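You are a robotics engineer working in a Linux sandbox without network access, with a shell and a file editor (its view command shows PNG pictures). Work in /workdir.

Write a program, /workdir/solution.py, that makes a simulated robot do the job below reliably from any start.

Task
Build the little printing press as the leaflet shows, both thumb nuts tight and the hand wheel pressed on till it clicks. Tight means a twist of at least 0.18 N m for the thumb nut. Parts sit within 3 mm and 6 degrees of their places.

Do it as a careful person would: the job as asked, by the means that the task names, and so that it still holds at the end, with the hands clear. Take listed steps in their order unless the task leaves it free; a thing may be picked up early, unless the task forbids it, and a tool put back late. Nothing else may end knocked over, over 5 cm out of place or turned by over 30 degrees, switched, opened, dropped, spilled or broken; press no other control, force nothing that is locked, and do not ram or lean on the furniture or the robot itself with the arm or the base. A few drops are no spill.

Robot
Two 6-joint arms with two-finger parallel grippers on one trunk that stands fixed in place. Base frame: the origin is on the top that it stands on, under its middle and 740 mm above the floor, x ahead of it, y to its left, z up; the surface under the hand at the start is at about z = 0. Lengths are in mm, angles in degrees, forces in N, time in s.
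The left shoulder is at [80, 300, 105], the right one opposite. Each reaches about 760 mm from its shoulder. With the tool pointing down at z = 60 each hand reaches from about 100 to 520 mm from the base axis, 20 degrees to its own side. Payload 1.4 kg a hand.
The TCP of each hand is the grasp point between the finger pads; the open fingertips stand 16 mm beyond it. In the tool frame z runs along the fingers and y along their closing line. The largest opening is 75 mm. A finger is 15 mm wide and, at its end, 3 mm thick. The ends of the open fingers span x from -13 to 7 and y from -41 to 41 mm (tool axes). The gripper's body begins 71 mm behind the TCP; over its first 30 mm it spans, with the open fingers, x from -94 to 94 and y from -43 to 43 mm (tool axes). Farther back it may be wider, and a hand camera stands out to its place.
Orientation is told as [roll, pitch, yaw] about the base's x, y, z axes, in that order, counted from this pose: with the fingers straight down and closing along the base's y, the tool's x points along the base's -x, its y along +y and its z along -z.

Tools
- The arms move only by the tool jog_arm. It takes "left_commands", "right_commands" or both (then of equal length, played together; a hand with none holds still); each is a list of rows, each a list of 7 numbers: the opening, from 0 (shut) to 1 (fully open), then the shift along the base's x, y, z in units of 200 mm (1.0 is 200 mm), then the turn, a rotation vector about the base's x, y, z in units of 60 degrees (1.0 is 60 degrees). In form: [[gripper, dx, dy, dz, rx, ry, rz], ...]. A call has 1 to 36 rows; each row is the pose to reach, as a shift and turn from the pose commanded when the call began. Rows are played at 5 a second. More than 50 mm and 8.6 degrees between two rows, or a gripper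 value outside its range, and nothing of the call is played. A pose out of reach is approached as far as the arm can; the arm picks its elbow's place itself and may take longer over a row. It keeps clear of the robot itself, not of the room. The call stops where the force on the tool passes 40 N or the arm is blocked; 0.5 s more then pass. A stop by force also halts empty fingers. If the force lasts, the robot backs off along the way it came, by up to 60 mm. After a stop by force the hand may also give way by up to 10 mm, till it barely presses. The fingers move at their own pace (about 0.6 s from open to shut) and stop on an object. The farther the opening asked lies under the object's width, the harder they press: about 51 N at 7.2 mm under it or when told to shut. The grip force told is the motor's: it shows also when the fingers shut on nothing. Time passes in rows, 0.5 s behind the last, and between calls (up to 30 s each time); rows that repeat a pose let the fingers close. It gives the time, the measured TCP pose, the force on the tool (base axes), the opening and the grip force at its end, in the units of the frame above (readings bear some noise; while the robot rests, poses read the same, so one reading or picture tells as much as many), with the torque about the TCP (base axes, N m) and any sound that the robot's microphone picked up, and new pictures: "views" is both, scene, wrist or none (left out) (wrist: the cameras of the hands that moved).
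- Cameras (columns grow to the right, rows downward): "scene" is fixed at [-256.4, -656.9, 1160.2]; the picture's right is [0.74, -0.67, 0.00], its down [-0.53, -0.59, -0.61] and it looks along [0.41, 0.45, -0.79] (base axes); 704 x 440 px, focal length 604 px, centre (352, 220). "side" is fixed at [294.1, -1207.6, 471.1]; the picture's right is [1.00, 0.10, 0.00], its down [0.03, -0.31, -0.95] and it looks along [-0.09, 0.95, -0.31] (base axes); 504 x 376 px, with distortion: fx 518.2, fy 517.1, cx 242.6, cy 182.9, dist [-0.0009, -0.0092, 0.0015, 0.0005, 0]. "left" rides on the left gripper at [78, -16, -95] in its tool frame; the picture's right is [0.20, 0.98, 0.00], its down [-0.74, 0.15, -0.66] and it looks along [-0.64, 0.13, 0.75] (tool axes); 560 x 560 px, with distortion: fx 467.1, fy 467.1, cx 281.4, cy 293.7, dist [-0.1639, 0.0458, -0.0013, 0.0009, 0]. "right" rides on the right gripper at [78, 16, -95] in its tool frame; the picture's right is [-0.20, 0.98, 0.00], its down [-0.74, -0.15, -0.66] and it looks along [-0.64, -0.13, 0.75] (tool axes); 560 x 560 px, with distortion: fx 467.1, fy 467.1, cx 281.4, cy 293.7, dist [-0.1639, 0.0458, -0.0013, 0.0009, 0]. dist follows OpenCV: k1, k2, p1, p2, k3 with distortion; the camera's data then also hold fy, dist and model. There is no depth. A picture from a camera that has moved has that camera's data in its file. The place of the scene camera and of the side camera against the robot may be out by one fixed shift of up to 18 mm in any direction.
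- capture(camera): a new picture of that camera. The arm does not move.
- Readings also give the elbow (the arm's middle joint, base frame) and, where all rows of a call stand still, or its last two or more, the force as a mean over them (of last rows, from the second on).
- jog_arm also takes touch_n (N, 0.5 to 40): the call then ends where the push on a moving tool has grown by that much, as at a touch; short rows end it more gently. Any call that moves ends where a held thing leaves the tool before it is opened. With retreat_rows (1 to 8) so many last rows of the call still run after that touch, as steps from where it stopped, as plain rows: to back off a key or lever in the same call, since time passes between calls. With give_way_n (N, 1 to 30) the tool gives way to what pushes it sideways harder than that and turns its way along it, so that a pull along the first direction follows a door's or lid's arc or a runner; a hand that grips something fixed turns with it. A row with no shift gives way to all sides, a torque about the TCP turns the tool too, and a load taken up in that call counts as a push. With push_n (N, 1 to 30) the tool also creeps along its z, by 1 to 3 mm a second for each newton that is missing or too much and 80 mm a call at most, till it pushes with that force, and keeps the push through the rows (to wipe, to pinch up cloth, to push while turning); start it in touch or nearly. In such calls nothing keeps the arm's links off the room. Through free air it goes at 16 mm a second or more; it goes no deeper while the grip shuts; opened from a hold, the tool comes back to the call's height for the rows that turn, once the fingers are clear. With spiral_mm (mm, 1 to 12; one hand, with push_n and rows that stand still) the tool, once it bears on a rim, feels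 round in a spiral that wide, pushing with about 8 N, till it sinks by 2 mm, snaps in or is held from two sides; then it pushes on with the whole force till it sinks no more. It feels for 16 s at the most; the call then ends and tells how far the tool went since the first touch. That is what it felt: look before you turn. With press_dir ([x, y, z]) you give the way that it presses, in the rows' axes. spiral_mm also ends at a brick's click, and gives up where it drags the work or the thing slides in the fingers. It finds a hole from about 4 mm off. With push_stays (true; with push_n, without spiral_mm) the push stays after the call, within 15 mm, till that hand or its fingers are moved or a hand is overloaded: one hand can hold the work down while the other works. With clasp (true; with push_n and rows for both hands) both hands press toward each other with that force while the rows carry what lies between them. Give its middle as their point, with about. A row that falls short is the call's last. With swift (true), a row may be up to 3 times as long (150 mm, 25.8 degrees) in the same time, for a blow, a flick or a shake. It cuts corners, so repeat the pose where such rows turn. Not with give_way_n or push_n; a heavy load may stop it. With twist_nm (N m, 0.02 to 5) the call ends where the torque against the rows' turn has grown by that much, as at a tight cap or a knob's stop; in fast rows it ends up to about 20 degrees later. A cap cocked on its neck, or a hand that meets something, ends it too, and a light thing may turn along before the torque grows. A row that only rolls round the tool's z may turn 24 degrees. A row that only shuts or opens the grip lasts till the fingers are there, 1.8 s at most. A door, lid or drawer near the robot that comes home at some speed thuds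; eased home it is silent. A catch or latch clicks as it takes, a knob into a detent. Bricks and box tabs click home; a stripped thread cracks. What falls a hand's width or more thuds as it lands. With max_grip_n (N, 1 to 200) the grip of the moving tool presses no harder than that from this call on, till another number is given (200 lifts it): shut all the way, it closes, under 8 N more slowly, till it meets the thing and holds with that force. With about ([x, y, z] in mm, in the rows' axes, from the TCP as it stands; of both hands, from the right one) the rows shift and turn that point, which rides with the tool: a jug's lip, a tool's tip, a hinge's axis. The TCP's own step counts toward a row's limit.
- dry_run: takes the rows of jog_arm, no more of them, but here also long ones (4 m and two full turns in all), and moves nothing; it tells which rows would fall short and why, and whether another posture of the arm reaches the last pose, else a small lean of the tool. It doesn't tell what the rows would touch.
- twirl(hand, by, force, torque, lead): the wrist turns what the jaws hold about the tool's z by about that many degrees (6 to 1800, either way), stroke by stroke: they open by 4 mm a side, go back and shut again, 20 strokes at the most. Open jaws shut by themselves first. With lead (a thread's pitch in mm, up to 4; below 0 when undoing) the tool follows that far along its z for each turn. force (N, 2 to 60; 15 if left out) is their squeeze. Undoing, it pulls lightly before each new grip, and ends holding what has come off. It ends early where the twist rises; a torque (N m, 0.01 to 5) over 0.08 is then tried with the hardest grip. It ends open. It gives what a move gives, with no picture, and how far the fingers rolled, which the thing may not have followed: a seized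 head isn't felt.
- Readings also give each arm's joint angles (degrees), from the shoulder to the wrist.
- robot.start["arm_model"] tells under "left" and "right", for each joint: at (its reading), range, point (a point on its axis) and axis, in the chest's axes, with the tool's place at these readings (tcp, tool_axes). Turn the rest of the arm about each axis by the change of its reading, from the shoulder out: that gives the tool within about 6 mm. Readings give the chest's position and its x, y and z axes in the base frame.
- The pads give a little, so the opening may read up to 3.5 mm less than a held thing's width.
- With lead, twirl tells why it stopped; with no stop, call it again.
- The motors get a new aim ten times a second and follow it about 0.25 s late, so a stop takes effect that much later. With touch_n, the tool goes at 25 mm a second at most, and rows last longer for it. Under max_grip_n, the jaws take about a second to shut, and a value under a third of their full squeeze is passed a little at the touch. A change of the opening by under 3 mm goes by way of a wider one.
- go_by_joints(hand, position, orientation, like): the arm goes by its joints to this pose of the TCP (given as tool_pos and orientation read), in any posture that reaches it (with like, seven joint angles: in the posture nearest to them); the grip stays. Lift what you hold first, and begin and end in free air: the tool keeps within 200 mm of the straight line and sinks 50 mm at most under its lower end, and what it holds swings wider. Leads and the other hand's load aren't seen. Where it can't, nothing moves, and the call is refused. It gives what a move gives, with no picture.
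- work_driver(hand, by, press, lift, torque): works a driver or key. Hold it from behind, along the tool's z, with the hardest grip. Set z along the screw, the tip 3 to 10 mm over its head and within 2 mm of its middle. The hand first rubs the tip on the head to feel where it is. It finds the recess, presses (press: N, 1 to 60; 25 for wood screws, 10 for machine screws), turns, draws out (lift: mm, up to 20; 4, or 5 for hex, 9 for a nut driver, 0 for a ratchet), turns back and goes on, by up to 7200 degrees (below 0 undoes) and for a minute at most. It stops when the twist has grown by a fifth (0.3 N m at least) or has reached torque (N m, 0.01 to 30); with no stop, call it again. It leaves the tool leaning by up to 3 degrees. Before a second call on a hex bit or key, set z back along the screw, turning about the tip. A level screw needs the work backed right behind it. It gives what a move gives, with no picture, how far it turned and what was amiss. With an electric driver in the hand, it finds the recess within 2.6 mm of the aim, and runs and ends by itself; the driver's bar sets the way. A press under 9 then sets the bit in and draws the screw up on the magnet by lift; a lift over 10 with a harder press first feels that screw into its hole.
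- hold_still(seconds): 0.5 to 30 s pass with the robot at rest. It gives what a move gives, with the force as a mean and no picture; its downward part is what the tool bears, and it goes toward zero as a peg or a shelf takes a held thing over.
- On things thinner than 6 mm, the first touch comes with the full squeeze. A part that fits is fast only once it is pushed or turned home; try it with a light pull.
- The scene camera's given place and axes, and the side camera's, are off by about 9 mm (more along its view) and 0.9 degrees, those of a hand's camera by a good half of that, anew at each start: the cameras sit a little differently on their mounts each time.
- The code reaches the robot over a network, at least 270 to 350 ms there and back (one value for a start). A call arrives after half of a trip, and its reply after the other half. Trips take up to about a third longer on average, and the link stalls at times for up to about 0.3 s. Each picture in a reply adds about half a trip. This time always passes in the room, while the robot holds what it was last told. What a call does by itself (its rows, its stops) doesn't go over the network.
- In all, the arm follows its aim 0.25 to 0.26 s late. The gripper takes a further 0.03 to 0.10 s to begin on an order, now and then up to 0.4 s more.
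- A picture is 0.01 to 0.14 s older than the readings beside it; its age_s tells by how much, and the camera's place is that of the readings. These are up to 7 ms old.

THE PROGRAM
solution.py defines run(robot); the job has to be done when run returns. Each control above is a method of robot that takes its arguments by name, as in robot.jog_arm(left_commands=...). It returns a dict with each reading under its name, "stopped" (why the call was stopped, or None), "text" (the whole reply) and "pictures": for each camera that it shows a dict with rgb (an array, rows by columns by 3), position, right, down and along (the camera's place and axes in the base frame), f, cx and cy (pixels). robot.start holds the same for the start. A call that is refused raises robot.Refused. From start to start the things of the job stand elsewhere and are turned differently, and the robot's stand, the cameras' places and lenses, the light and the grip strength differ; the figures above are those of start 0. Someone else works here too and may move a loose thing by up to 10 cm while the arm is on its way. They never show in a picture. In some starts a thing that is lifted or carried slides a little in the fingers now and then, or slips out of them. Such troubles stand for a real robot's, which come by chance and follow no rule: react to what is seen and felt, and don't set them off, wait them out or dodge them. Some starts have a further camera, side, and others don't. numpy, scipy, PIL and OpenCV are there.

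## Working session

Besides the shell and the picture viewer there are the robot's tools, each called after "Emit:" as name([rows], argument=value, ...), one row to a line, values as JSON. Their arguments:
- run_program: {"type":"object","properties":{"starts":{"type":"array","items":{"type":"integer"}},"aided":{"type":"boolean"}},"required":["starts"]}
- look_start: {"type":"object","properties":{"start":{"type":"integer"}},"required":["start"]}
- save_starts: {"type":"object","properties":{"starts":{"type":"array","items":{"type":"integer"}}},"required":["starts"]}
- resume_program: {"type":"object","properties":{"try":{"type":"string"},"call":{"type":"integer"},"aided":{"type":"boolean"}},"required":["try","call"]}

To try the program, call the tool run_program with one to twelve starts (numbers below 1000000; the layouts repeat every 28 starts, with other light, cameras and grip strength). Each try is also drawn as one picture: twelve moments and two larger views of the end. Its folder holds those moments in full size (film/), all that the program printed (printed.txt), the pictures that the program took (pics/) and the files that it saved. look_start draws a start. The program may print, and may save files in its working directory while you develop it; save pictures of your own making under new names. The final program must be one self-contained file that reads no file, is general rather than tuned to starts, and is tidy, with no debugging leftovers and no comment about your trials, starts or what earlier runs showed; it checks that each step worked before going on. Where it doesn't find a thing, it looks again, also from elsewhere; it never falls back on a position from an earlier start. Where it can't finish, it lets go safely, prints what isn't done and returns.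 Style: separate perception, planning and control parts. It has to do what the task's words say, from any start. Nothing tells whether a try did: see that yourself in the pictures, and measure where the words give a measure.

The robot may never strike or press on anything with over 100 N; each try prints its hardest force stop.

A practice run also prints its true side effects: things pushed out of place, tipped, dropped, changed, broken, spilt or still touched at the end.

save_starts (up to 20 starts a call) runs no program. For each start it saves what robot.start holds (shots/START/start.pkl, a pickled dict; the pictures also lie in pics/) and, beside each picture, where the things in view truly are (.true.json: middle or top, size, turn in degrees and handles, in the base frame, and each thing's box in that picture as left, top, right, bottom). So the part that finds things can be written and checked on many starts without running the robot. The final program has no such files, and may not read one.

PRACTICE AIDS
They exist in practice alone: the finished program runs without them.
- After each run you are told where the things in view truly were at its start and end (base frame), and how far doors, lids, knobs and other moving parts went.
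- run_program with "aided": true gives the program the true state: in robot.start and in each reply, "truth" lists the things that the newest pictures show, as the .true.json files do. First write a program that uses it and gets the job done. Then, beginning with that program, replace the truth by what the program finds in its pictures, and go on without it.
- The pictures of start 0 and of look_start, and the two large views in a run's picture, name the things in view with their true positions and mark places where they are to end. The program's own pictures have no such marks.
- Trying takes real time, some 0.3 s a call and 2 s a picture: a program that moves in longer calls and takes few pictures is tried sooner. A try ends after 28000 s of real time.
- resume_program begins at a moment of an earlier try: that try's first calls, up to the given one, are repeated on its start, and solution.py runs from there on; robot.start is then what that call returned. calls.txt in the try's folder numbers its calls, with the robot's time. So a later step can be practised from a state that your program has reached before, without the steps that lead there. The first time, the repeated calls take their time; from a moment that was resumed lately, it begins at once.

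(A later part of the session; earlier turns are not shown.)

Emit:
run_program(starts=[224,228,229,230,234,236,237,238,239,242,244,245], aided=false)

```text
start 224: the program ran to its end; ended at 792 s after 250 calls; force stops 0; side effects: rp bed is still touched; picture: runs/037_start224/film.png
truly, at the start (base frame, mm): press frame middle [300.0, 75.0, 73.0], turned -180.0 degrees; brass lower bearing middle [114.0, -2.0, 15.0], turned -21.0 degrees; white upper bearing middle [359.0, -168.0, 26.0], turned 154.0 degrees; brass lower bearing middle [302.0, 461.0, 18.0], turned 3.0 degrees; white upper bearing middle [234.0, -293.0, 26.0], turned -142.0 degrees; steel roller middle [210.0, 219.0, 22.0], turned 179.0 degrees; black rubber roller middle [205.0, -191.0, 22.0], turned 179.0 degrees; press bed middle [346.0, 365.0, 25.0], turned 92.0 degrees; red felt pad middle [359.0, 272.0, 16.0], turned -91.0 degrees; teal top bridge middle [381.0, -318.0, 18.0], turned -91.0 degrees; thumb nut middle [115.0, -92.0, 10.0], turned 51.0 degrees; thumb nut middle [322.0, -405.0, 14.0], turned 103.0 degrees; red hand wheel middle [256.0, -363.0, 33.0], turned -1.0 degrees; grey work board middle [396.0, 17.0, 7.0], turned -91.0 degrees; leaflet middle [554.0, 14.0, 139.0], turned -91.0 degrees; yellow t-shirt middle [351.0, -689.0, 33.0]
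truly, at the end (base frame, mm): press frame middle [304.0, 78.0, 73.0], turned 177.0 degrees; brass lower bearing middle [258.0, 80.0, 42.0], turned -2.0 degrees; white upper bearing middle [359.0, -168.0, 26.0], turned 154.0 degrees; brass lower bearing middle [350.0, 76.0, 42.0], turned 177.0 degrees; white upper bearing middle [234.0, -293.0, 26.0], turned -142.0 degrees; steel roller middle [305.0, 77.0, 47.0], turned -93.0 degrees; black rubber roller middle [205.0, -191.0, 22.0], turned 179.0 degrees; press bed middle [292.0, 305.0, 240.0], turned 22.0 degrees; red felt pad middle [360.0, 272.0, 16.0], turned -91.0 degrees; teal top bridge middle [381.0, -318.0, 18.0], turned -91.0 degrees; thumb nut middle [115.0, -92.0, 10.0], turned 51.0 degrees; thumb nut middle [322.0, -405.0, 14.0], turned 103.0 degrees; red hand wheel middle [256.0, -363.0, 33.0], turned -1.0 degrees; yellow t-shirt middle [351.0, -689.0, 33.0]
Setback with the bed: the bed does not go in.
Setback with the bed: the hands find no way to move the bed.
Setback with the bed: the hands find no way to move the bed.
Setback with the bed: the hands find no way to move the bed.
Setback with the bed: the hands find no way to move the bed.
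Setback with the bed: the hands find no way to move the bed.
Setback with the bed: the hands find no way to move the bed.
Setback with the bed: the hands find no way to move the bed.
Stopped, as the bed could not be built in. Not done: bed, felt pad, black roller, white bearing, white bearing, bridge, thumb nut, thumb nut, hand wheel.

start 228: the program ran to its end; ended at 2751 s after 1121 calls; force stops 0; side effects: none; picture: runs/037_start228/film.png
truly, at the start (base frame, mm): press frame middle [414.0, 222.0, 73.0], turned 64.0 degrees; brass lower bearing middle [391.0, 29.0, 18.0], turned -103.0 degrees; white upper bearing middle [465.0, 38.0, 26.0], turned -109.0 degrees; brass lower bearing middle [156.0, 134.0, 12.0], turned 18.0 degrees; white upper bearing middle [310.0, 67.0, 26.0], turned -117.0 degrees; steel roller middle [288.0, 331.0, 22.0], turned 180.0 degrees; black rubber roller middle [286.0, -79.0, 22.0], turned 180.0 degrees; press bed middle [377.0, 519.0, 25.0], turned -79.0 degrees; red felt pad middle [437.0, 386.0, 16.0], turned -90.0 degrees; teal top bridge middle [464.0, -204.0, 18.0], turned -90.0 degrees; thumb nut middle [413.0, -298.0, 14.0], turned 115.0 degrees; thumb nut middle [249.0, 110.0, 14.0], turned -161.0 degrees; red hand wheel middle [340.0, -250.0, 33.0], turned 0.0 degrees; grey work board middle [476.0, 131.0, 7.0], turned -90.0 degrees; leaflet middle [634.0, 130.0, 139.0], turned -90.0 degrees; yellow t-shirt middle [351.0, -589.0, 33.0]
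truly, at the end (base frame, mm): press frame middle [423.0, 229.0, 73.0], turned 64.0 degrees; brass lower bearing middle [444.0, 271.0, 42.0], turned -116.0 degrees; white upper bearing middle [443.0, 271.0, 103.0], turned -116.0 degrees; brass lower bearing middle [403.0, 188.0, 42.0], turned 64.0 degrees; white upper bearing middle [403.0, 188.0, 103.0], turned -116.0 degrees; steel roller middle [424.0, 231.0, 47.0], turned 153.0 degrees; black rubber roller middle [428.0, 240.0, 89.0], turned -26.0 degrees; press bed middle [424.0, 229.0, 74.0], turned -117.0 degrees; red felt pad middle [423.0, 229.0, 71.0], turned -116.0 degrees; teal top bridge middle [422.0, 229.0, 128.0], turned -117.0 degrees; thumb nut middle [384.0, 197.0, 140.0], turned -174.0 degrees; thumb nut middle [462.0, 261.0, 140.0], turned -130.0 degrees; red hand wheel middle [456.0, 298.0, 89.0], turned 155.0 degrees; yellow t-shirt middle [351.0, -589.0, 33.0]; grey work board middle [477.0, 132.0, 7.0], turned -90.0 degrees
Setback with the thumb nut: the thumb nut does not go in.
The press is built.

start 229: the program ran to its end; ended at 2793 s after 1032 calls; force stops 0; side effects: none; picture: runs/037_start229/film.png
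truly, at the start (base frame, mm): press frame middle [404.0, 198.0, 73.0], turned 97.0 degrees; brass lower bearing middle [271.0, 86.0, 18.0], turned -30.0 degrees; white upper bearing middle [128.0, -7.0, 14.0], turned 100.0 degrees; brass lower bearing middle [144.0, 217.0, 14.0], turned 111.0 degrees; white upper bearing middle [192.0, 140.0, 26.0], turned 6.0 degrees; steel roller middle [240.0, 387.0, 22.0], turned -179.0 degrees; black rubber roller middle [245.0, -23.0, 22.0], turned -179.0 degrees; press bed middle [377.0, 572.0, 23.0], turned -130.0 degrees; red felt pad middle [388.0, 443.0, 16.0], turned -89.0 degrees; teal top bridge middle [424.0, -146.0, 18.0], turned -89.0 degrees; thumb nut middle [200.0, 211.0, 14.0], turned -31.0 degrees; thumb nut middle [394.0, 301.0, 14.0], turned -12.0 degrees; red hand wheel middle [301.0, -194.0, 33.0], turned 1.0 degrees; grey work board middle [431.0, 189.0, 7.0], turned -89.0 degrees; leaflet middle [589.0, 191.0, 139.0], turned -89.0 degrees; yellow t-shirt middle [351.0, -589.0, 33.0]
truly, at the end (base frame, mm): press frame middle [404.0, 197.0, 73.0], turned 96.0 degrees; brass lower bearing middle [399.0, 242.0, 42.0], turned 97.0 degrees; white upper bearing middle [409.0, 151.0, 103.0], turned -84.0 degrees; brass lower bearing middle [410.0, 151.0, 42.0], turned -83.0 degrees; white upper bearing middle [399.0, 243.0, 103.0], turned 96.0 degrees; steel roller middle [404.0, 197.0, 47.0], turned 6.0 degrees; black rubber roller middle [403.0, 207.0, 89.0], turned 7.0 degrees; press bed middle [405.0, 196.0, 74.0], turned 97.0 degrees; red felt pad middle [404.0, 198.0, 71.0], turned -83.0 degrees; teal top bridge middle [404.0, 198.0, 128.0], turned -83.0 degrees; thumb nut middle [389.0, 149.0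, 140.0], turned -131.0 degrees; thumb nut middle [420.0, 245.0, 140.0], turned 41.0 degrees; red hand wheel middle [395.0, 271.0, 89.0], turned -173.0 degrees; yellow t-shirt middle [351.0, -589.0, 33.0]; grey work board middle [431.0, 188.0, 7.0], turned -89.0 degrees; leaflet middle [590.0, 190.0, 139.0], turned -89.0 degrees
The press is built.

start 230: the program ran to its end; ended at 2228 s after 752 calls; force stops 0; side effects: none; picture: runs/037_start230/film.png
truly, at the start (base frame, mm): press frame middle [165.0, 122.0, 73.0], turned 110.0 degrees; brass lower bearing middle [192.0, 466.0, 18.0], turned 1.0 degrees; white upper bearing middle [276.0, -311.0, 26.0], turned 94.0 degrees; brass lower bearing middle [225.0, 242.0, 18.0], turned 109.0 degrees; white upper bearing middle [399.0, -68.0, 26.0], turned 154.0 degrees; steel roller middle [203.0, 332.0, 22.0], turned -180.0 degrees; black rubber roller middle [205.0, -78.0, 22.0], turned -180.0 degrees; press bed middle [368.0, 565.0, 22.0], turned 155.0 degrees; red felt pad middle [351.0, 388.0, 16.0], turned -90.0 degrees; teal top bridge middle [384.0, -202.0, 18.0], turned -90.0 degrees; thumb nut middle [263.0, -73.0, 14.0], turned -9.0 degrees; thumb nut middle [396.0, 237.0, 14.0], turned -87.0 degrees; red hand wheel middle [260.0, -249.0, 33.0], turned 0.0 degrees; grey work board middle [392.0, 133.0, 7.0], turned -90.0 degrees; leaflet middle [551.0, 134.0, 139.0], turned -90.0 degrees; yellow t-shirt middle [301.0, -639.0, 33.0]
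truly, at the end (base frame, mm): press frame middle [166.0, 122.0, 73.0], turned 110.0 degrees; brass lower bearing middle [150.0, 165.0, 42.0], turned -70.0 degrees; white upper bearing middle [150.0, 165.0, 103.0], turned -70.0 degrees; brass lower bearing middle [181.0, 78.0, 42.0], turned -71.0 degrees; white upper bearing middle [182.0, 79.0, 103.0], turned 110.0 degrees; steel roller middle [166.0, 121.0, 47.0], turned -160.0 degrees; black rubber roller middle [163.0, 133.0, 89.0], turned 19.0 degrees; press bed middle [166.0, 121.0, 74.0], turned 109.0 degrees; red felt pad middle [166.0, 121.0, 71.0], turned -69.0 degrees; teal top bridge middle [166.0, 121.0, 128.0], turned -70.0 degrees; thumb nut middle [170.0, 172.0, 140.0], turned -50.0 degrees; thumb nut middle [162.0, 72.0, 140.0], turned -98.0 degrees; red hand wheel middle [141.0, 193.0, 89.0], turned -160.0 degrees; yellow t-shirt middle [301.0, -639.0, 33.0]; grey work board middle [392.0, 133.0, 7.0], turned -90.0 degrees; leaflet middle [551.0, 134.0, 139.0], turned -90.0 degrees
The press is built.

start 234: the program ran to its end; ended at 2391 s after 891 calls; force stops 0; side effects: none; picture: runs/037_start234/film.png
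truly, at the start (base frame, mm): press frame middle [307.0, 89.0, 73.0], turned 153.0 degrees; brass lower bearing middle [459.0, 9.0, 18.0], turned 56.0 degrees; white upper bearing middle [422.0, -131.0, 26.0], turned 6.0 degrees; brass lower bearing middle [446.0, 214.0, 18.0], turned 40.0 degrees; white upper bearing middle [223.0, -334.0, 26.0], turned -5.0 degrees; steel roller middle [237.0, 258.0, 22.0], turned -177.0 degrees; black rubber roller middle [256.0, -151.0, 22.0], turned -177.0 degrees; press bed middle [328.0, 495.0, 21.0], turned 43.0 degrees; red felt pad middle [382.0, 320.0, 16.0], turned -87.0 degrees; teal top bridge middle [440.0, -268.0, 18.0], turned -87.0 degrees; thumb nut middle [361.0, -54.0, 14.0], turned -117.0 degrees; thumb nut middle [537.0, -246.0, 14.0], turned 175.0 degrees; red hand wheel middle [318.0, -320.0, 33.0], turned 3.0 degrees; grey work board middle [434.0, 67.0, 7.0], turned -87.0 degrees; leaflet middle [593.0, 75.0, 139.0], turned -87.0 degrees; yellow t-shirt middle [351.0, -639.0, 33.0]
truly, at the end (base frame, mm): press frame middle [307.0, 89.0, 73.0], turned 153.0 degrees; brass lower bearing middle [266.0, 110.0, 42.0], turned -27.0 degrees; white upper bearing middle [266.0, 111.0, 103.0], turned -27.0 degrees; brass lower bearing middle [348.0, 68.0, 42.0], turned -27.0 degrees; white upper bearing middle [348.0, 68.0, 103.0], turned 153.0 degrees; steel roller middle [308.0, 89.0, 47.0], turned -117.0 degrees; black rubber roller middle [298.0, 94.0, 89.0], turned 62.0 degrees; press bed middle [308.0, 90.0, 74.0], turned -27.0 degrees; red felt pad middle [306.0, 90.0, 71.0], turned 151.0 degrees; teal top bridge middle [307.0, 89.0, 128.0], turned -27.0 degrees; thumb nut middle [276.0, 129.0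, 140.0], turned 165.0 degrees; thumb nut middle [339.0, 50.0, 140.0], turned 158.0 degrees; red hand wheel middle [241.0, 124.0, 89.0], turned 59.0 degrees; yellow t-shirt middle [351.0, -639.0, 33.0]; grey work board middle [434.0, 67.0, 7.0], turned -87.0 degrees
Setback with the bridge: the right arm stopped: stopped in row 11 (right hand): the held thing left the tool; the commanded pose is now the measured one.
The press is built.

start 236: the program ran to its end; ended at 2209 s after 784 calls; force stops 0; side effects: none; picture: runs/037_start236/film.png
truly, at the start (base frame, mm): press frame middle [228.0, 183.0, 73.0], turned -160.0 degrees; brass lower bearing middle [423.0, 455.0, 18.0], turned 23.0 degrees; white upper bearing middle [207.0, 34.0, 26.0], turned 129.0 degrees; brass lower bearing middle [239.0, 318.0, 18.0], turned -152.0 degrees; white upper bearing middle [267.0, 67.0, 26.0], turned 81.0 degrees; steel roller middle [285.0, 342.0, 22.0], turned 180.0 degrees; black rubber roller middle [284.0, -68.0, 22.0], turned 180.0 degrees; press bed middle [265.0, 496.0, 21.0], turned 103.0 degrees; red felt pad middle [434.0, 396.0, 16.0], turned -90.0 degrees; teal top bridge middle [461.0, -194.0, 18.0], turned -90.0 degrees; thumb nut middle [542.0, -145.0, 14.0], turned -146.0 degrees; thumb nut middle [462.0, 145.0, 14.0], turned -38.0 degrees; red hand wheel middle [337.0, -240.0, 33.0], turned 0.0 degrees; grey work board middle [473.0, 141.0, 7.0], turned -90.0 degrees; yellow t-shirt middle [351.0, -589.0, 33.0]; leaflet middle [632.0, 140.0, 139.0], turned -90.0 degrees
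truly, at the end (base frame, mm): press frame middle [228.0, 183.0, 73.0], turned -160.0 degrees; brass lower bearing middle [185.0, 168.0, 41.0], turned 20.0 degrees; white upper bearing middle [185.0, 168.0, 103.0], turned -160.0 degrees; white upper bearing middle [271.0, 199.0, 103.0], turned -160.0 degrees; steel roller middle [229.0, 184.0, 47.0], turned -71.0 degrees; black rubber roller middle [219.0, 181.0, 89.0], turned 109.0 degrees; press bed middle [229.0, 184.0, 74.0], turned -160.0 degrees; red felt pad middle [230.0, 183.0, 71.0], turned -160.0 degrees; teal top bridge middle [228.0, 182.0, 128.0], turned -161.0 degrees; thumb nut middle [178.0, 188.0, 140.0], turned -87.0 degrees; thumb nut middle [279.0, 179.0, 140.0], turned -6.0 degrees; red hand wheel middle [158.0, 159.0, 89.0], turned -70.0 degrees; yellow t-shirt middle [351.0, -589.0, 33.0]; grey work board middle [473.0, 141.0, 7.0], turned -90.0 degrees
Setback with the black roller: the black roller is not in its place.
The press is built.

start 237: the program ran to its end; ended at 2330 s after 809 calls; force stops 0; side effects: none; picture: runs/037_start237/film.png
truly, at the start (base frame, mm): press frame middle [189.0, 179.0, 73.0], turned 76.0 degrees; brass lower bearing middle [187.0, 368.0, 18.0], turned -26.0 degrees; white upper bearing middle [482.0, 223.0, 26.0], turned -168.0 degrees; brass lower bearing middle [374.0, 120.0, 18.0], turned -127.0 degrees; white upper bearing middle [197.0, -41.0, 26.0], turned 75.0 degrees; steel roller middle [262.0, 374.0, 22.0], turned -179.0 degrees; black rubber roller middle [268.0, -36.0, 22.0], turned -179.0 degrees; press bed middle [283.0, 566.0, 24.0], turned -50.0 degrees; red felt pad middle [409.0, 431.0, 16.0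], turned -89.0 degrees; teal top bridge middle [448.0, -158.0, 18.0], turned -89.0 degrees; thumb nut middle [320.0, -97.0, 14.0], turned 12.0 degrees; thumb nut middle [326.0, 216.0, 14.0], turned -144.0 degrees; red hand wheel middle [324.0, -207.0, 33.0], turned 1.0 degrees; grey work board middle [453.0, 177.0, 7.0], turned -89.0 degrees; leaflet middle [611.0, 179.0, 139.0], turned -89.0 degrees
truly, at the end (base frame, mm): press frame middle [189.0, 180.0, 73.0], turned 75.0 degrees; brass lower bearing middle [178.0, 135.0, 41.0], turned 76.0 degrees; white upper bearing middle [200.0, 224.0, 103.0], turned -104.0 degrees; brass lower bearing middle [201.0, 224.0, 41.0], turned -105.0 degrees; white upper bearing middle [178.0, 135.0, 103.0], turned 75.0 degrees; steel roller middle [189.0, 179.0, 47.0], turned -14.0 degrees; black rubber roller middle [191.0, 190.0, 89.0], turned -15.0 degrees; press bed middle [189.0, 179.0, 74.0], turned 76.0 degrees; red felt pad middle [189.0, 178.0, 71.0], turned -105.0 degrees; teal top bridge middle [190.0, 180.0, 128.0], turned -105.0 degrees; thumb nut middle [221.0, 219.0, 140.0], turned -8.0 degrees; thumb nut middle [157.0, 141.0, 140.0], turned -165.0 degrees; red hand wheel middle [207.0, 253.0, 89.0], turned 167.0 degrees; yellow t-shirt middle [351.0, -589.0, 33.0]; grey work board middle [453.0, 177.0, 7.0], turned -89.0 degrees; leaflet middle [612.0, 179.0, 139.0], turned -89.0 degrees
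Setback with the thumb nut: the thumb nut is no longer where it was.
The press is built.

start 238: the program ran to its end; ended at 2255 s after 809 calls; force stops 0; side effects: none; picture: runs/037_start238/film.png
truly, at the start (base frame, mm): press frame middle [400.0, 186.0, 73.0], turned -62.0 degrees; brass lower bearing middle [375.0, 582.0, 18.0], turned -79.0 degrees; white upper bearing middle [195.0, 58.0, 26.0], turned -146.0 degrees; brass lower bearing middle [518.0, 394.0, 18.0], turned 176.0 degrees; white upper bearing middle [303.0, -12.0, 26.0], turned 70.0 degrees; steel roller middle [267.0, 342.0, 22.0], turned 178.0 degrees; black rubber roller middle [253.0, -67.0, 22.0], turned 178.0 degrees; press bed middle [381.0, 509.0, 25.0], turned -92.0 degrees; red felt pad middle [417.0, 392.0, 16.0], turned -92.0 degrees; teal top bridge middle [427.0, -198.0, 18.0], turned -92.0 degrees; thumb nut middle [375.0, 14.0, 14.0], turned 56.0 degrees; thumb nut middle [200.0, -70.0, 14.0], turned -90.0 degrees; red hand wheel middle [301.0, -241.0, 33.0], turned -2.0 degrees; grey work board middle [448.0, 136.0, 7.0], turned -92.0 degrees; leaflet middle [607.0, 131.0, 139.0], turned -92.0 degrees; yellow t-shirt middle [351.0, -589.0, 33.0]
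truly, at the end (base frame, mm): press frame middle [400.0, 187.0, 73.0], turned -62.0 degrees; brass lower bearing middle [422.0, 146.0, 42.0], turned -62.0 degrees; white upper bearing middle [379.0, 227.0, 103.0], turned -62.0 degrees; brass lower bearing middle [379.0, 228.0, 42.0], turned 117.0 degrees; white upper bearing middle [422.0, 146.0, 103.0], turned 118.0 degrees; steel roller middle [400.0, 188.0, 47.0], turned 28.0 degrees; black rubber roller middle [404.0, 177.0, 89.0], turned -153.0 degrees; press bed middle [401.0, 187.0, 74.0], turned 117.0 degrees; red felt pad middle [400.0, 186.0, 71.0], turned -62.0 degrees; teal top bridge middle [399.0, 187.0, 128.0], turned -62.0 degrees; thumb nut middle [397.0, 237.0, 140.0], turned 13.0 degrees; thumb nut middle [403.0, 136.0, 140.0], turned -106.0 degrees; red hand wheel middle [435.0, 120.0, 89.0], turned 28.0 degrees; yellow t-shirt middle [351.0, -589.0, 33.0]; grey work board middle [448.0, 136.0, 7.0], turned -92.0 degrees; leaflet middle [607.0, 131.0, 139.0], turned -92.0 degrees
The press is built.

start 239: the program ran to its end; ended at 2469 s after 927 calls; force stops 0; side effects: none; picture: runs/037_start239/film.png
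truly, at the start (base frame, mm): press frame middle [404.0, 189.0, 73.0], turned 77.0 degrees; brass lower bearing middle [205.0, 389.0, 18.0], turned -97.0 degrees; white upper bearing middle [447.0, 34.0, 26.0], turned 146.0 degrees; brass lower bearing middle [222.0, 288.0, 18.0], turned -71.0 degrees; white upper bearing middle [273.0, 305.0, 26.0], turned -22.0 degrees; steel roller middle [272.0, 398.0, 22.0], turned 180.0 degrees; black rubber roller middle [272.0, -12.0, 22.0], turned 180.0 degrees; press bed middle [458.0, 610.0, 23.0], turned 13.0 degrees; red felt pad middle [420.0, 453.0, 16.0], turned -90.0 degrees; teal top bridge middle [450.0, -137.0, 18.0], turned -90.0 degrees; thumb nut middle [360.0, -99.0, 14.0], turned 12.0 degrees; thumb nut middle [516.0, -171.0, 14.0], turned -103.0 degrees; red hand wheel middle [326.0, -184.0, 33.0], turned 0.0 degrees; yellow t-shirt middle [351.0, -539.0, 33.0]; grey work board middle [460.0, 198.0, 7.0], turned -90.0 degrees
truly, at the end (base frame, mm): press frame middle [404.0, 188.0, 73.0], turned 76.0 degrees; brass lower bearing middle [394.0, 143.0, 42.0], turned -104.0 degrees; white upper bearing middle [393.0, 143.0, 103.0], turned -104.0 degrees; brass lower bearing middle [415.0, 233.0, 42.0], turned 76.0 degrees; white upper bearing middle [415.0, 232.0, 103.0], turned -104.0 degrees; steel roller middle [405.0, 188.0, 47.0], turned -14.0 degrees; black rubber roller middle [406.0, 198.0, 89.0], turned -14.0 degrees; press bed middle [404.0, 187.0, 74.0], turned -104.0 degrees; red felt pad middle [404.0, 189.0, 71.0], turned -103.0 degrees; teal top bridge middle [403.0, 187.0, 128.0], turned 77.0 degrees; thumb nut middle [373.0, 148.0, 140.0], turned -13.0 degrees; thumb nut middle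 [435.0, 228.0, 140.0], turned -69.0 degrees; red hand wheel middle [422.0, 261.0, 89.0], turned -14.0 degrees; yellow t-shirt middle [351.0, -539.0, 33.0]; grey work board middle [460.0, 198.0, 7.0], turned -90.0 degrees; leaflet middle [619.0, 198.0, 139.0], turned -90.0 degrees
The press is built.

start 242: the program ran to its end; ended at 2310 s after 834 calls; force stops 0; side effects: none; picture: runs/037_start242/film.png
truly, at the start (base frame, mm): press frame middle [351.0, 56.0, 73.0], turned -92.0 degrees; brass lower bearing middle [219.0, 51.0, 18.0], turned 82.0 degrees; white upper bearing middle [459.0, 22.0, 26.0], turned -156.0 degrees; brass lower bearing middle [469.0, 70.0, 18.0], turned 156.0 degrees; white upper bearing middle [210.0, -192.0, 26.0], turned -49.0 degrees; steel roller middle [281.0, 259.0, 22.0], turned 178.0 degrees; black rubber roller middle [264.0, -150.0, 22.0], turned 178.0 degrees; press bed middle [313.0, 420.0, 24.0], turned 129.0 degrees; red felt pad middle [431.0, 308.0, 16.0], turned -92.0 degrees; teal top bridge middle [437.0, -282.0, 18.0], turned -92.0 degrees; thumb nut middle [238.0, 158.0, 14.0], turned 33.0 degrees; red hand wheel middle [311.0, -324.0, 33.0], turned -2.0 degrees; grey work board middle [461.0, 52.0, 7.0], turned -92.0 degrees; leaflet middle [619.0, 46.0, 139.0], turned -92.0 degrees; yellow t-shirt middle [351.0, -689.0, 33.0]
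truly, at the end (base frame, mm): press frame middle [351.0, 55.0, 73.0], turned -92.0 degrees; brass lower bearing middle [349.0, 9.0, 42.0], turned 87.0 degrees; white upper bearing middle [349.0, 9.0, 103.0], turned 88.0 degrees; brass lower bearing middle [353.0, 101.0, 42.0], turned -93.0 degrees; white upper bearing middle [353.0, 101.0, 103.0], turned 88.0 degrees; steel roller middle [351.0, 55.0, 47.0], turned 177.0 degrees; black rubber roller middle [350.0, 44.0, 89.0], turned -1.0 degrees; press bed middle [352.0, 54.0, 74.0], turned 88.0 degrees; red felt pad middle [353.0, 56.0, 71.0], turned -92.0 degrees; teal top bridge middle [351.0, 56.0, 128.0], turned -93.0 degrees; thumb nut middle [374.0, 100.0, 140.0], turned 61.0 degrees; thumb nut middle [328.0, 10.0, 140.0], turned -44.0 degrees; red hand wheel middle [348.0, -20.0, 89.0], turned -2.0 degrees; yellow t-shirt middle [351.0, -689.0, 33.0]
The press is built.

start 244: the program ran to its end; ended at 2520 s after 913 calls; force stops 0; side effects: none; picture: runs/037_start244/film.png
truly, at the start (base frame, mm): press frame middle [201.0, 69.0, 73.0], turned 9.0 degrees; brass lower bearing middle [321.0, 285.0, 18.0], turned -115.0 degrees; white upper bearing middle [291.0, -69.0, 26.0], turned 21.0 degrees; brass lower bearing middle [182.0, 250.0, 18.0], turned 126.0 degrees; white upper bearing middle [432.0, 55.0, 26.0], turned 72.0 degrees; steel roller middle [240.0, 286.0, 22.0], turned 179.0 degrees; black rubber roller middle [234.0, -124.0, 22.0], turned 179.0 degrees; press bed middle [323.0, 493.0, 23.0], turned 36.0 degrees; red felt pad middle [390.0, 338.0, 16.0], turned -91.0 degrees; teal top bridge middle [410.0, -252.0, 18.0], turned -91.0 degrees;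 thumb nut middle [264.0, 183.0, 14.0], turned 133.0 degrees; thumb nut middle [304.0, -157.0, 14.0], turned 33.0 degrees; red hand wheel middle [285.0, -297.0, 33.0], turned -1.0 degrees; grey work board middle [425.0, 83.0, 7.0], turned -91.0 degrees; leaflet middle [584.0, 80.0, 139.0], turned -91.0 degrees; yellow t-shirt middle [351.0, -589.0, 33.0]
truly, at the end (base frame, mm): press frame middle [202.0, 70.0, 73.0], turned 9.0 degrees; brass lower bearing middle [156.0, 62.0, 42.0], turned -171.0 degrees; white upper bearing middle [157.0, 62.0, 103.0], turned 9.0 degrees; brass lower bearing middle [247.0, 77.0, 42.0], turned -170.0 degrees; white upper bearing middle [248.0, 77.0, 103.0], turned 9.0 degrees; steel roller middle [202.0, 69.0, 47.0], turned -80.0 degrees; black rubber roller middle [213.0, 71.0, 89.0], turned -81.0 degrees; press bed middle [201.0, 70.0, 74.0], turned 9.0 degrees; red felt pad middle [201.0, 69.0, 71.0], turned -170.0 degrees; teal top bridge middle [202.0, 70.0, 128.0], turned -170.0 degrees; thumb nut middle [251.0, 56.0, 140.0], turned 149.0 degrees; thumb nut middle [153.0, 83.0, 140.0], turned -5.0 degrees; red hand wheel middle [277.0, 82.0, 89.0], turned 100.0 degrees; yellow t-shirt middle [351.0, -589.0, 33.0]; grey work board middle [426.0, 83.0, 7.0], turned -91.0 degrees
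Setback with the brass bearing: the brass bearing is no longer where it was.
The press is built.

start 245: the program ran to its end; ended at 2078 s after 749 calls; force stops 0; side effects: none; picture: runs/037_start245/film.png
truly, at the start (base frame, mm): press frame middle [224.0, 163.0, 73.0], turned -41.0 degrees; brass lower bearing middle [475.0, 81.0, 18.0], turned -175.0 degrees; white upper bearing middle [436.0, 240.0, 26.0], turned -78.0 degrees; brass lower bearing middle [453.0, 304.0, 18.0], turned 149.0 degrees; white upper bearing middle [520.0, -83.0, 26.0], turned 129.0 degrees; steel roller middle [241.0, 369.0, 22.0], turned -176.0 degrees; black rubber roller middle [270.0, -40.0, 22.0], turned -176.0 degrees; press bed middle [358.0, 582.0, 25.0], turned 98.0 degrees; red felt pad middle [385.0, 434.0, 16.0], turned -86.0 degrees; teal top bridge middle [457.0, -152.0, 18.0], turned -86.0 degrees; thumb nut middle [219.0, -33.0, 14.0], turned -118.0 degrees; thumb nut middle [291.0, -148.0, 14.0], turned -141.0 degrees; red hand wheel middle [336.0, -207.0, 33.0], turned 4.0 degrees; grey work board middle [443.0, 183.0, 7.0], turned -86.0 degrees; yellow t-shirt middle [351.0, -489.0, 33.0]; leaflet middle [601.0, 194.0, 139.0], turned -86.0 degrees
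truly, at the end (base frame, mm): press frame middle [224.0, 164.0, 73.0], turned -42.0 degrees; brass lower bearing middle [189.0, 194.0, 41.0], turned -42.0 degrees; white upper bearing middle [259.0, 133.0, 103.0], turned -42.0 degrees; brass lower bearing middle [258.0, 133.0, 42.0], turned 138.0 degrees; white upper bearing middle [189.0, 194.0, 103.0], turned 138.0 degrees; steel roller middle [225.0, 163.0, 47.0], turned 48.0 degrees; black rubber roller middle [232.0, 156.0, 89.0], turned -132.0 degrees; press bed middle [224.0, 163.0, 74.0], turned -41.0 degrees; red felt pad middle [223.0, 164.0, 71.0], turned -41.0 degrees; teal top bridge middle [224.0, 165.0, 128.0], turned -42.0 degrees; thumb nut middle [244.0, 118.0, 140.0], turned -44.0 degrees; thumb nut middle [203.0, 210.0, 140.0], turned -81.0 degrees; red hand wheel middle [280.0, 114.0, 89.0], turned 49.0 degrees; yellow t-shirt middle [351.0, -489.0, 33.0]; grey work board middle [443.0, 183.0, 7.0], turned -86.0 degrees; leaflet middle [601.0, 194.0, 139.0], turned -86.0 degrees
The press is built.
```

```bash
cd /workdir && ls runs/037_start224 runs/037_start224/pics | head -40 && cat runs/037_start224/printed.txt && tail -60 runs/037_start224/calls.txt | cut -c1-220
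```

```text
runs/037_start224:
calls.txt
film
film.png
pics
printed.txt
solution.py

runs/037_start224/pics:
000_left.json
000_left.png
000_right.json
000_right.png
000_scene.json
000_scene.png
000_side.json
000_side.png
009_left.json
009_left.png
011_left.json
011_left.png
014_left.json
014_left.png
016_left.json
016_left.png
019_left.json
019_left.png
022_left.json
022_left.png
025_left.json
025_left.png
027_left.json
027_left.png
030_left.json
030_left.png
033_left.json
033_left.png
036_left.json
036_left.png
038_left.json
Setback with the bed: the bed does not go in.
Setback with the bed: the hands find no way to move the bed.
Setback with the bed: the hands find no way to move the bed.
Setback with the bed: the hands find no way to move the bed.
Setback with the bed: the hands find no way to move the bed.
Setback with the bed: the hands find no way to move the bed.
Setback with the bed: the hands find no way to move the bed.
Setback with the bed: the hands find no way to move the bed.
Stopped, as the bed could not be built in. Not done: bed, felt pad, black roller, white bearing, white bearing, bridge, thumb nut, thumb nut, hand wheel.
191 523.1 s jog_arm
192 524.9 s jog_arm
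193 527.6 s jog_arm
194 529.3 s jog_arm
195 529.7 s capture
196 538.8 s jog_arm
197 539.1 s capture
198 542.5 s jog_arm
199 544.0 s jog_arm
200 545.3 s jog_arm
201 546.3 s jog_arm
202 547.5 s jog_arm
203 548.0 s capture
204 552.6 s jog_arm
205 554.7 s jog_arm
206 557.0 s jog_arm
207 559.2 s jog_arm
208 561.2 s jog_arm
209 564.0 s jog_arm
210 565.4 s jog_arm
211 568.6 s jog_arm
212 571.7 s jog_arm
213 573.2 s jog_arm
214 577.5 s jog_arm
215 581.8 s jog_arm
216 582.1 s capture
217 585.8 s jog_arm
218 586.1 s capture
219 606.2 s jog_arm
220 609.5 s jog_arm
221 609.8 s capture
222 613.4 s jog_arm
223 613.7 s capture
224 634.3 s jog_arm
225 637.5 s jog_arm
226 637.9 s capture
227 641.5 s jog_arm
228 641.8 s capture
229 662.2 s jog_arm
230 665.4 s jog_arm
231 665.8 s capture
232 669.4 s jog_arm
233 669.7 s capture
234 690.2 s jog_arm
235 693.4 s jog_arm
236 693.8 s capture
237 697.5 s jog_arm
238 697.8 s capture
239 718.1 s jog_arm
240 721.3 s jog_arm
241 721.6 s capture
242 725.2 s jog_arm
243 725.5 s capture
244 744.9 s jog_arm
245 748.1 s jog_arm
246 748.5 s capture
247 752.2 s jog_arm
248 752.6 s capture
249 771.8 s jog_arm
250 792.2 s jog_arm
```

View /workdir/runs/037_start224/film.png

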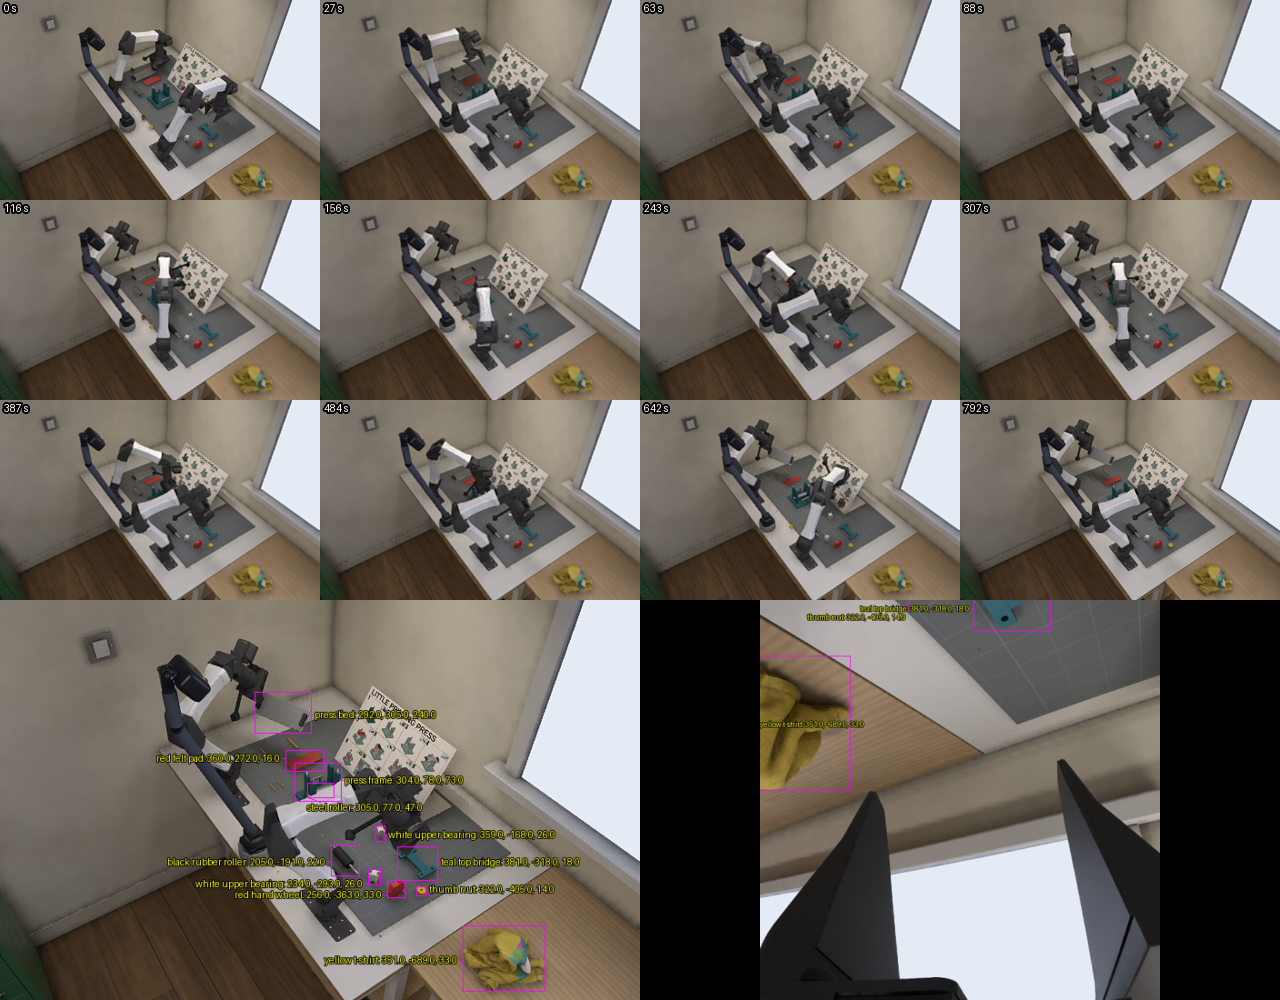

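```bash
cd /workdir && wc -l src/*.py && cat src/p90_builder.py
```

```text
   113 src/p00_geometry.py
    84 src/p10_kinematics.py
   112 src/p15_shapes.py
   241 src/p16_parts.py
   204 src/p20_camera.py
   164 src/p30_calibration.py
   118 src/p40_fitting.py
    94 src/p50_scene.py
   373 src/p55_finding.py
   257 src/p60_clearance.py
    61 src/p62_survey.py
   379 src/p65_grasps.py
    29 src/p67_strokes.py
   238 src/p70_arm.py
   183 src/p80_eyes.py
   438 src/p85_hands.py
   174 src/p90_builder.py
  3262 total
# =============================================================================
# CONTROL: the steps of the leaflet
# =============================================================================

ATTEMPTS = 8
MOST_NUDGES = 4
TOLERANCE = 3.0         # mm
TROUBLES = (Setback, ValueError)    # a fit that breaks down numerically raises the latter


class Builder(Hands):

    def free_seats(self, thing):
        filled = [(t.kind, t.seat) for t in self.scene.built() if t is not thing]
        return [SeatTable(thing.kind, seat, filled) for seat in thing.kind.seats
                if not any(kind is thing.kind and np.array_equal(seat, taken) for kind, taken in filled)]

    def convey(self, thing, tables):
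        """Takes a part, changing hands or grasps until it is held fit for a seat; with no seats, puts it aside."""
        next_arm, moved = None, [thing]
        for _ in range(12):
            if thing.seat is None and not any(arm.load for arm in self.arms):
                self.locate(thing, next_arm)
            transfer = Transfer(self.arms, self.scene, thing, tables, self.failures)
            chain = transfer.plan()
            note("plan", chain and [describe(h) for h in chain])
            if chain is None:
                hindering = [thing] if transfer.holder else [t for t in self.scene.neighbours(thing) if t not in moved]
                if not (tables and hindering):
                    break
                moved += hindering[:1]
                self.convey(hindering[0], [])
            elif not transfer.holder:
                with self.trying(chain[0]):
                    self.take(thing, chain[0], transfer.approach(chain[0])[0])
            elif chain[0].table:
                return chain[0]
            else:
                with self.trying(chain[0]):
                    self.leave(chain[0])
                if len(chain) == 1:
                    return None
                next_arm = chain[1].arm
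        raise Setback(f"the hands find no way to move the {thing.kind.name}")

    def empty_hands(self, but=None):
        self.note_losses()
        for arm in self.arms:
            if arm.load and arm.load.thing is not but:
                self.convey(arm.load.thing, [])

    def clear_around_press(self):
        """Puts aside the parts that the growing press would shut in."""
        for thing in self.scene.neighbours(self.scene.frame):
            later = copy(self.scene)
            later.fixtures = self.scene.fixtures + finished_press(self.scene)
            if thing.kind is not BED and not Transfer(self.arms, later, thing, []).taking():
                with suppress(Setback):
                    self.convey(thing, [])

    def sits(self, thing):
        """Looks whether a part is in its seat. One that is not to be seen there is sought elsewhere."""
        kind, fit = thing.kind, self.examine(thing, seated_pose)
        if fit is None:
            return True     # no camera can show it, so what was felt in fitting it has to do
        if fit.score < WELL_SEEN:
            self.scene.place(thing, self.seek(kind, thing.middle))
            thing.seat = None
            return False
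        self.scene.place(thing, fit.pose)
        offset, angle = self.scene.misfit(thing)
        note("sits", offset, angle)
        return bool((np.r_[np.abs(offset[:2]), offset[2], angle] < kind.leeway).all())

    def lies_true(self, thing, distance):
        offset, angle = self.scene.misfit(thing)
        return np.linalg.norm(offset[:2]) < distance and angle < 1.8 * distance

    def nudge(self, thing, move):
        """Grips a part where it is, makes a move with that arm and lets go; False if no hand can grip it."""
        transfer = Transfer(self.arms, self.scene, thing, [], self.failures)
        handling = transfer.taking()
        note("nudge", handling and describe(handling))
        if handling is None:
            return False
        opening = transfer.approach(handling)[0]
        with suppress(Setback), self.trying(handling):
            correction = self.grip(thing, handling, opening)
            try:
                move(handling.arm, correction @ self.scene.frame.pose)
            finally:
                self.let_go(handling.arm, opening)
        return True

    def stands_proud(self, thing):
        """Whether a part that slides down the frame has got into its guides but not to their end."""
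        if thing.seat is None or not thing.kind.guided or thing.kind in (NUT, WHEEL):
            return False
        offset, angle = self.scene.misfit(thing)
        return angle < 20 and thing.kind.leeway[2] < offset[2] < thing.kind.close_fit - thing.kind.sink

    def review(self, distance):
        """Slides the loose parts in the press to within a distance of their places; returns those still amiss."""
        things = sorted((t for t in self.scene.built() if t.kind.slides), key=lambda t: t.seat[2, 3])
        for nudges_left in range(MOST_NUDGES, -1, -1):
            seen = [t for t in things if self.look_over(t, fitter=seated_pose)]
            note("review", *[x for t in seen for x in (t.kind.name, *self.scene.misfit(t))])
            astray = (t for t in seen if not self.lies_true(t, distance))
            if not (nudges_left and any(self.nudge(t, self.slide_home) for t in astray)):
                break
        return [t.kind for t in things if t not in seen or not self.lies_true(t, TOLERANCE)]

    def put_in(self, thing):
        handling = self.convey(thing, self.free_seats(thing))
        with self.trying(handling):
            Fitting(self, handling).carry_out()
            if self.sits(thing):
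                return
            if not (self.stands_proud(thing) and self.nudge(thing, self.push_home) and self.sits(thing)):
                raise Setback(f"the {thing.kind.name} is not in its place")

    def attempt(self, thing):
        if thing.seat is None or not self.sits(thing):
            self.put_in(thing)
        if thing.kind.slides and not self.lies_true(thing, 0.5 * TOLERANCE):
            if thing.kind in self.review(0.5 * TOLERANCE):
                raise Setback(f"the {thing.kind.name} does not lie true")
        if thing.kind is NUT:
            self.tighten(thing)
            if not self.sits(thing) or self.scene.misfit(thing)[0][2] > TOLERANCE - 0.5:
                raise Setback("the thumb nut is not down on the bridge")
        if thing.kind is WHEEL and not any(arm.clicked for arm in self.arms):
            raise Setback("the hand wheel has not clicked")

    def build_in(self, thing):
        """One part's step of the leaflet, tried anew after each setback."""
        for count in range(ATTEMPTS):
            try:
                self.empty_hands(but=thing)
                if count:
                    self.locate(self.scene.frame, fitter=standing_pose)
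                return self.attempt(thing)
            except TROUBLES as setback:
                print(f"Setback with the {thing.kind.name}: {setback}.")
        raise Setback(f"the {thing.kind.name} could not be built in")

    def build(self):
        """Goes through the leaflet's steps in their order, and ends with the hands empty and clear."""
        undone = STOCK[1:]
        try:
            self.take_stock()
            for kind in dict.fromkeys(undone):
                if kind is BED:
                    self.clear_around_press()
                if kind is BRIDGE:
                    self.review(0.6 * TOLERANCE)
                for thing in [t for t in self.scene.things if t.kind is kind]:
                    self.build_in(thing)
                    undone.remove(kind)
            undone = self.review(0.75 * TOLERANCE)
            if undone:
                raise Setback("not all parts lie in their places")
            print("The press is built.")
        except TROUBLES as setback:
            print(f"Stopped, as {setback}. Not done: {', '.join(kind.name for kind in undone)}.")
        with suppress(*TROUBLES):
            self.empty_hands()
        for arm in self.arms:
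            with suppress(*TROUBLES):
                self.park(arm)


def run(robot):
    Builder(robot).build()
```

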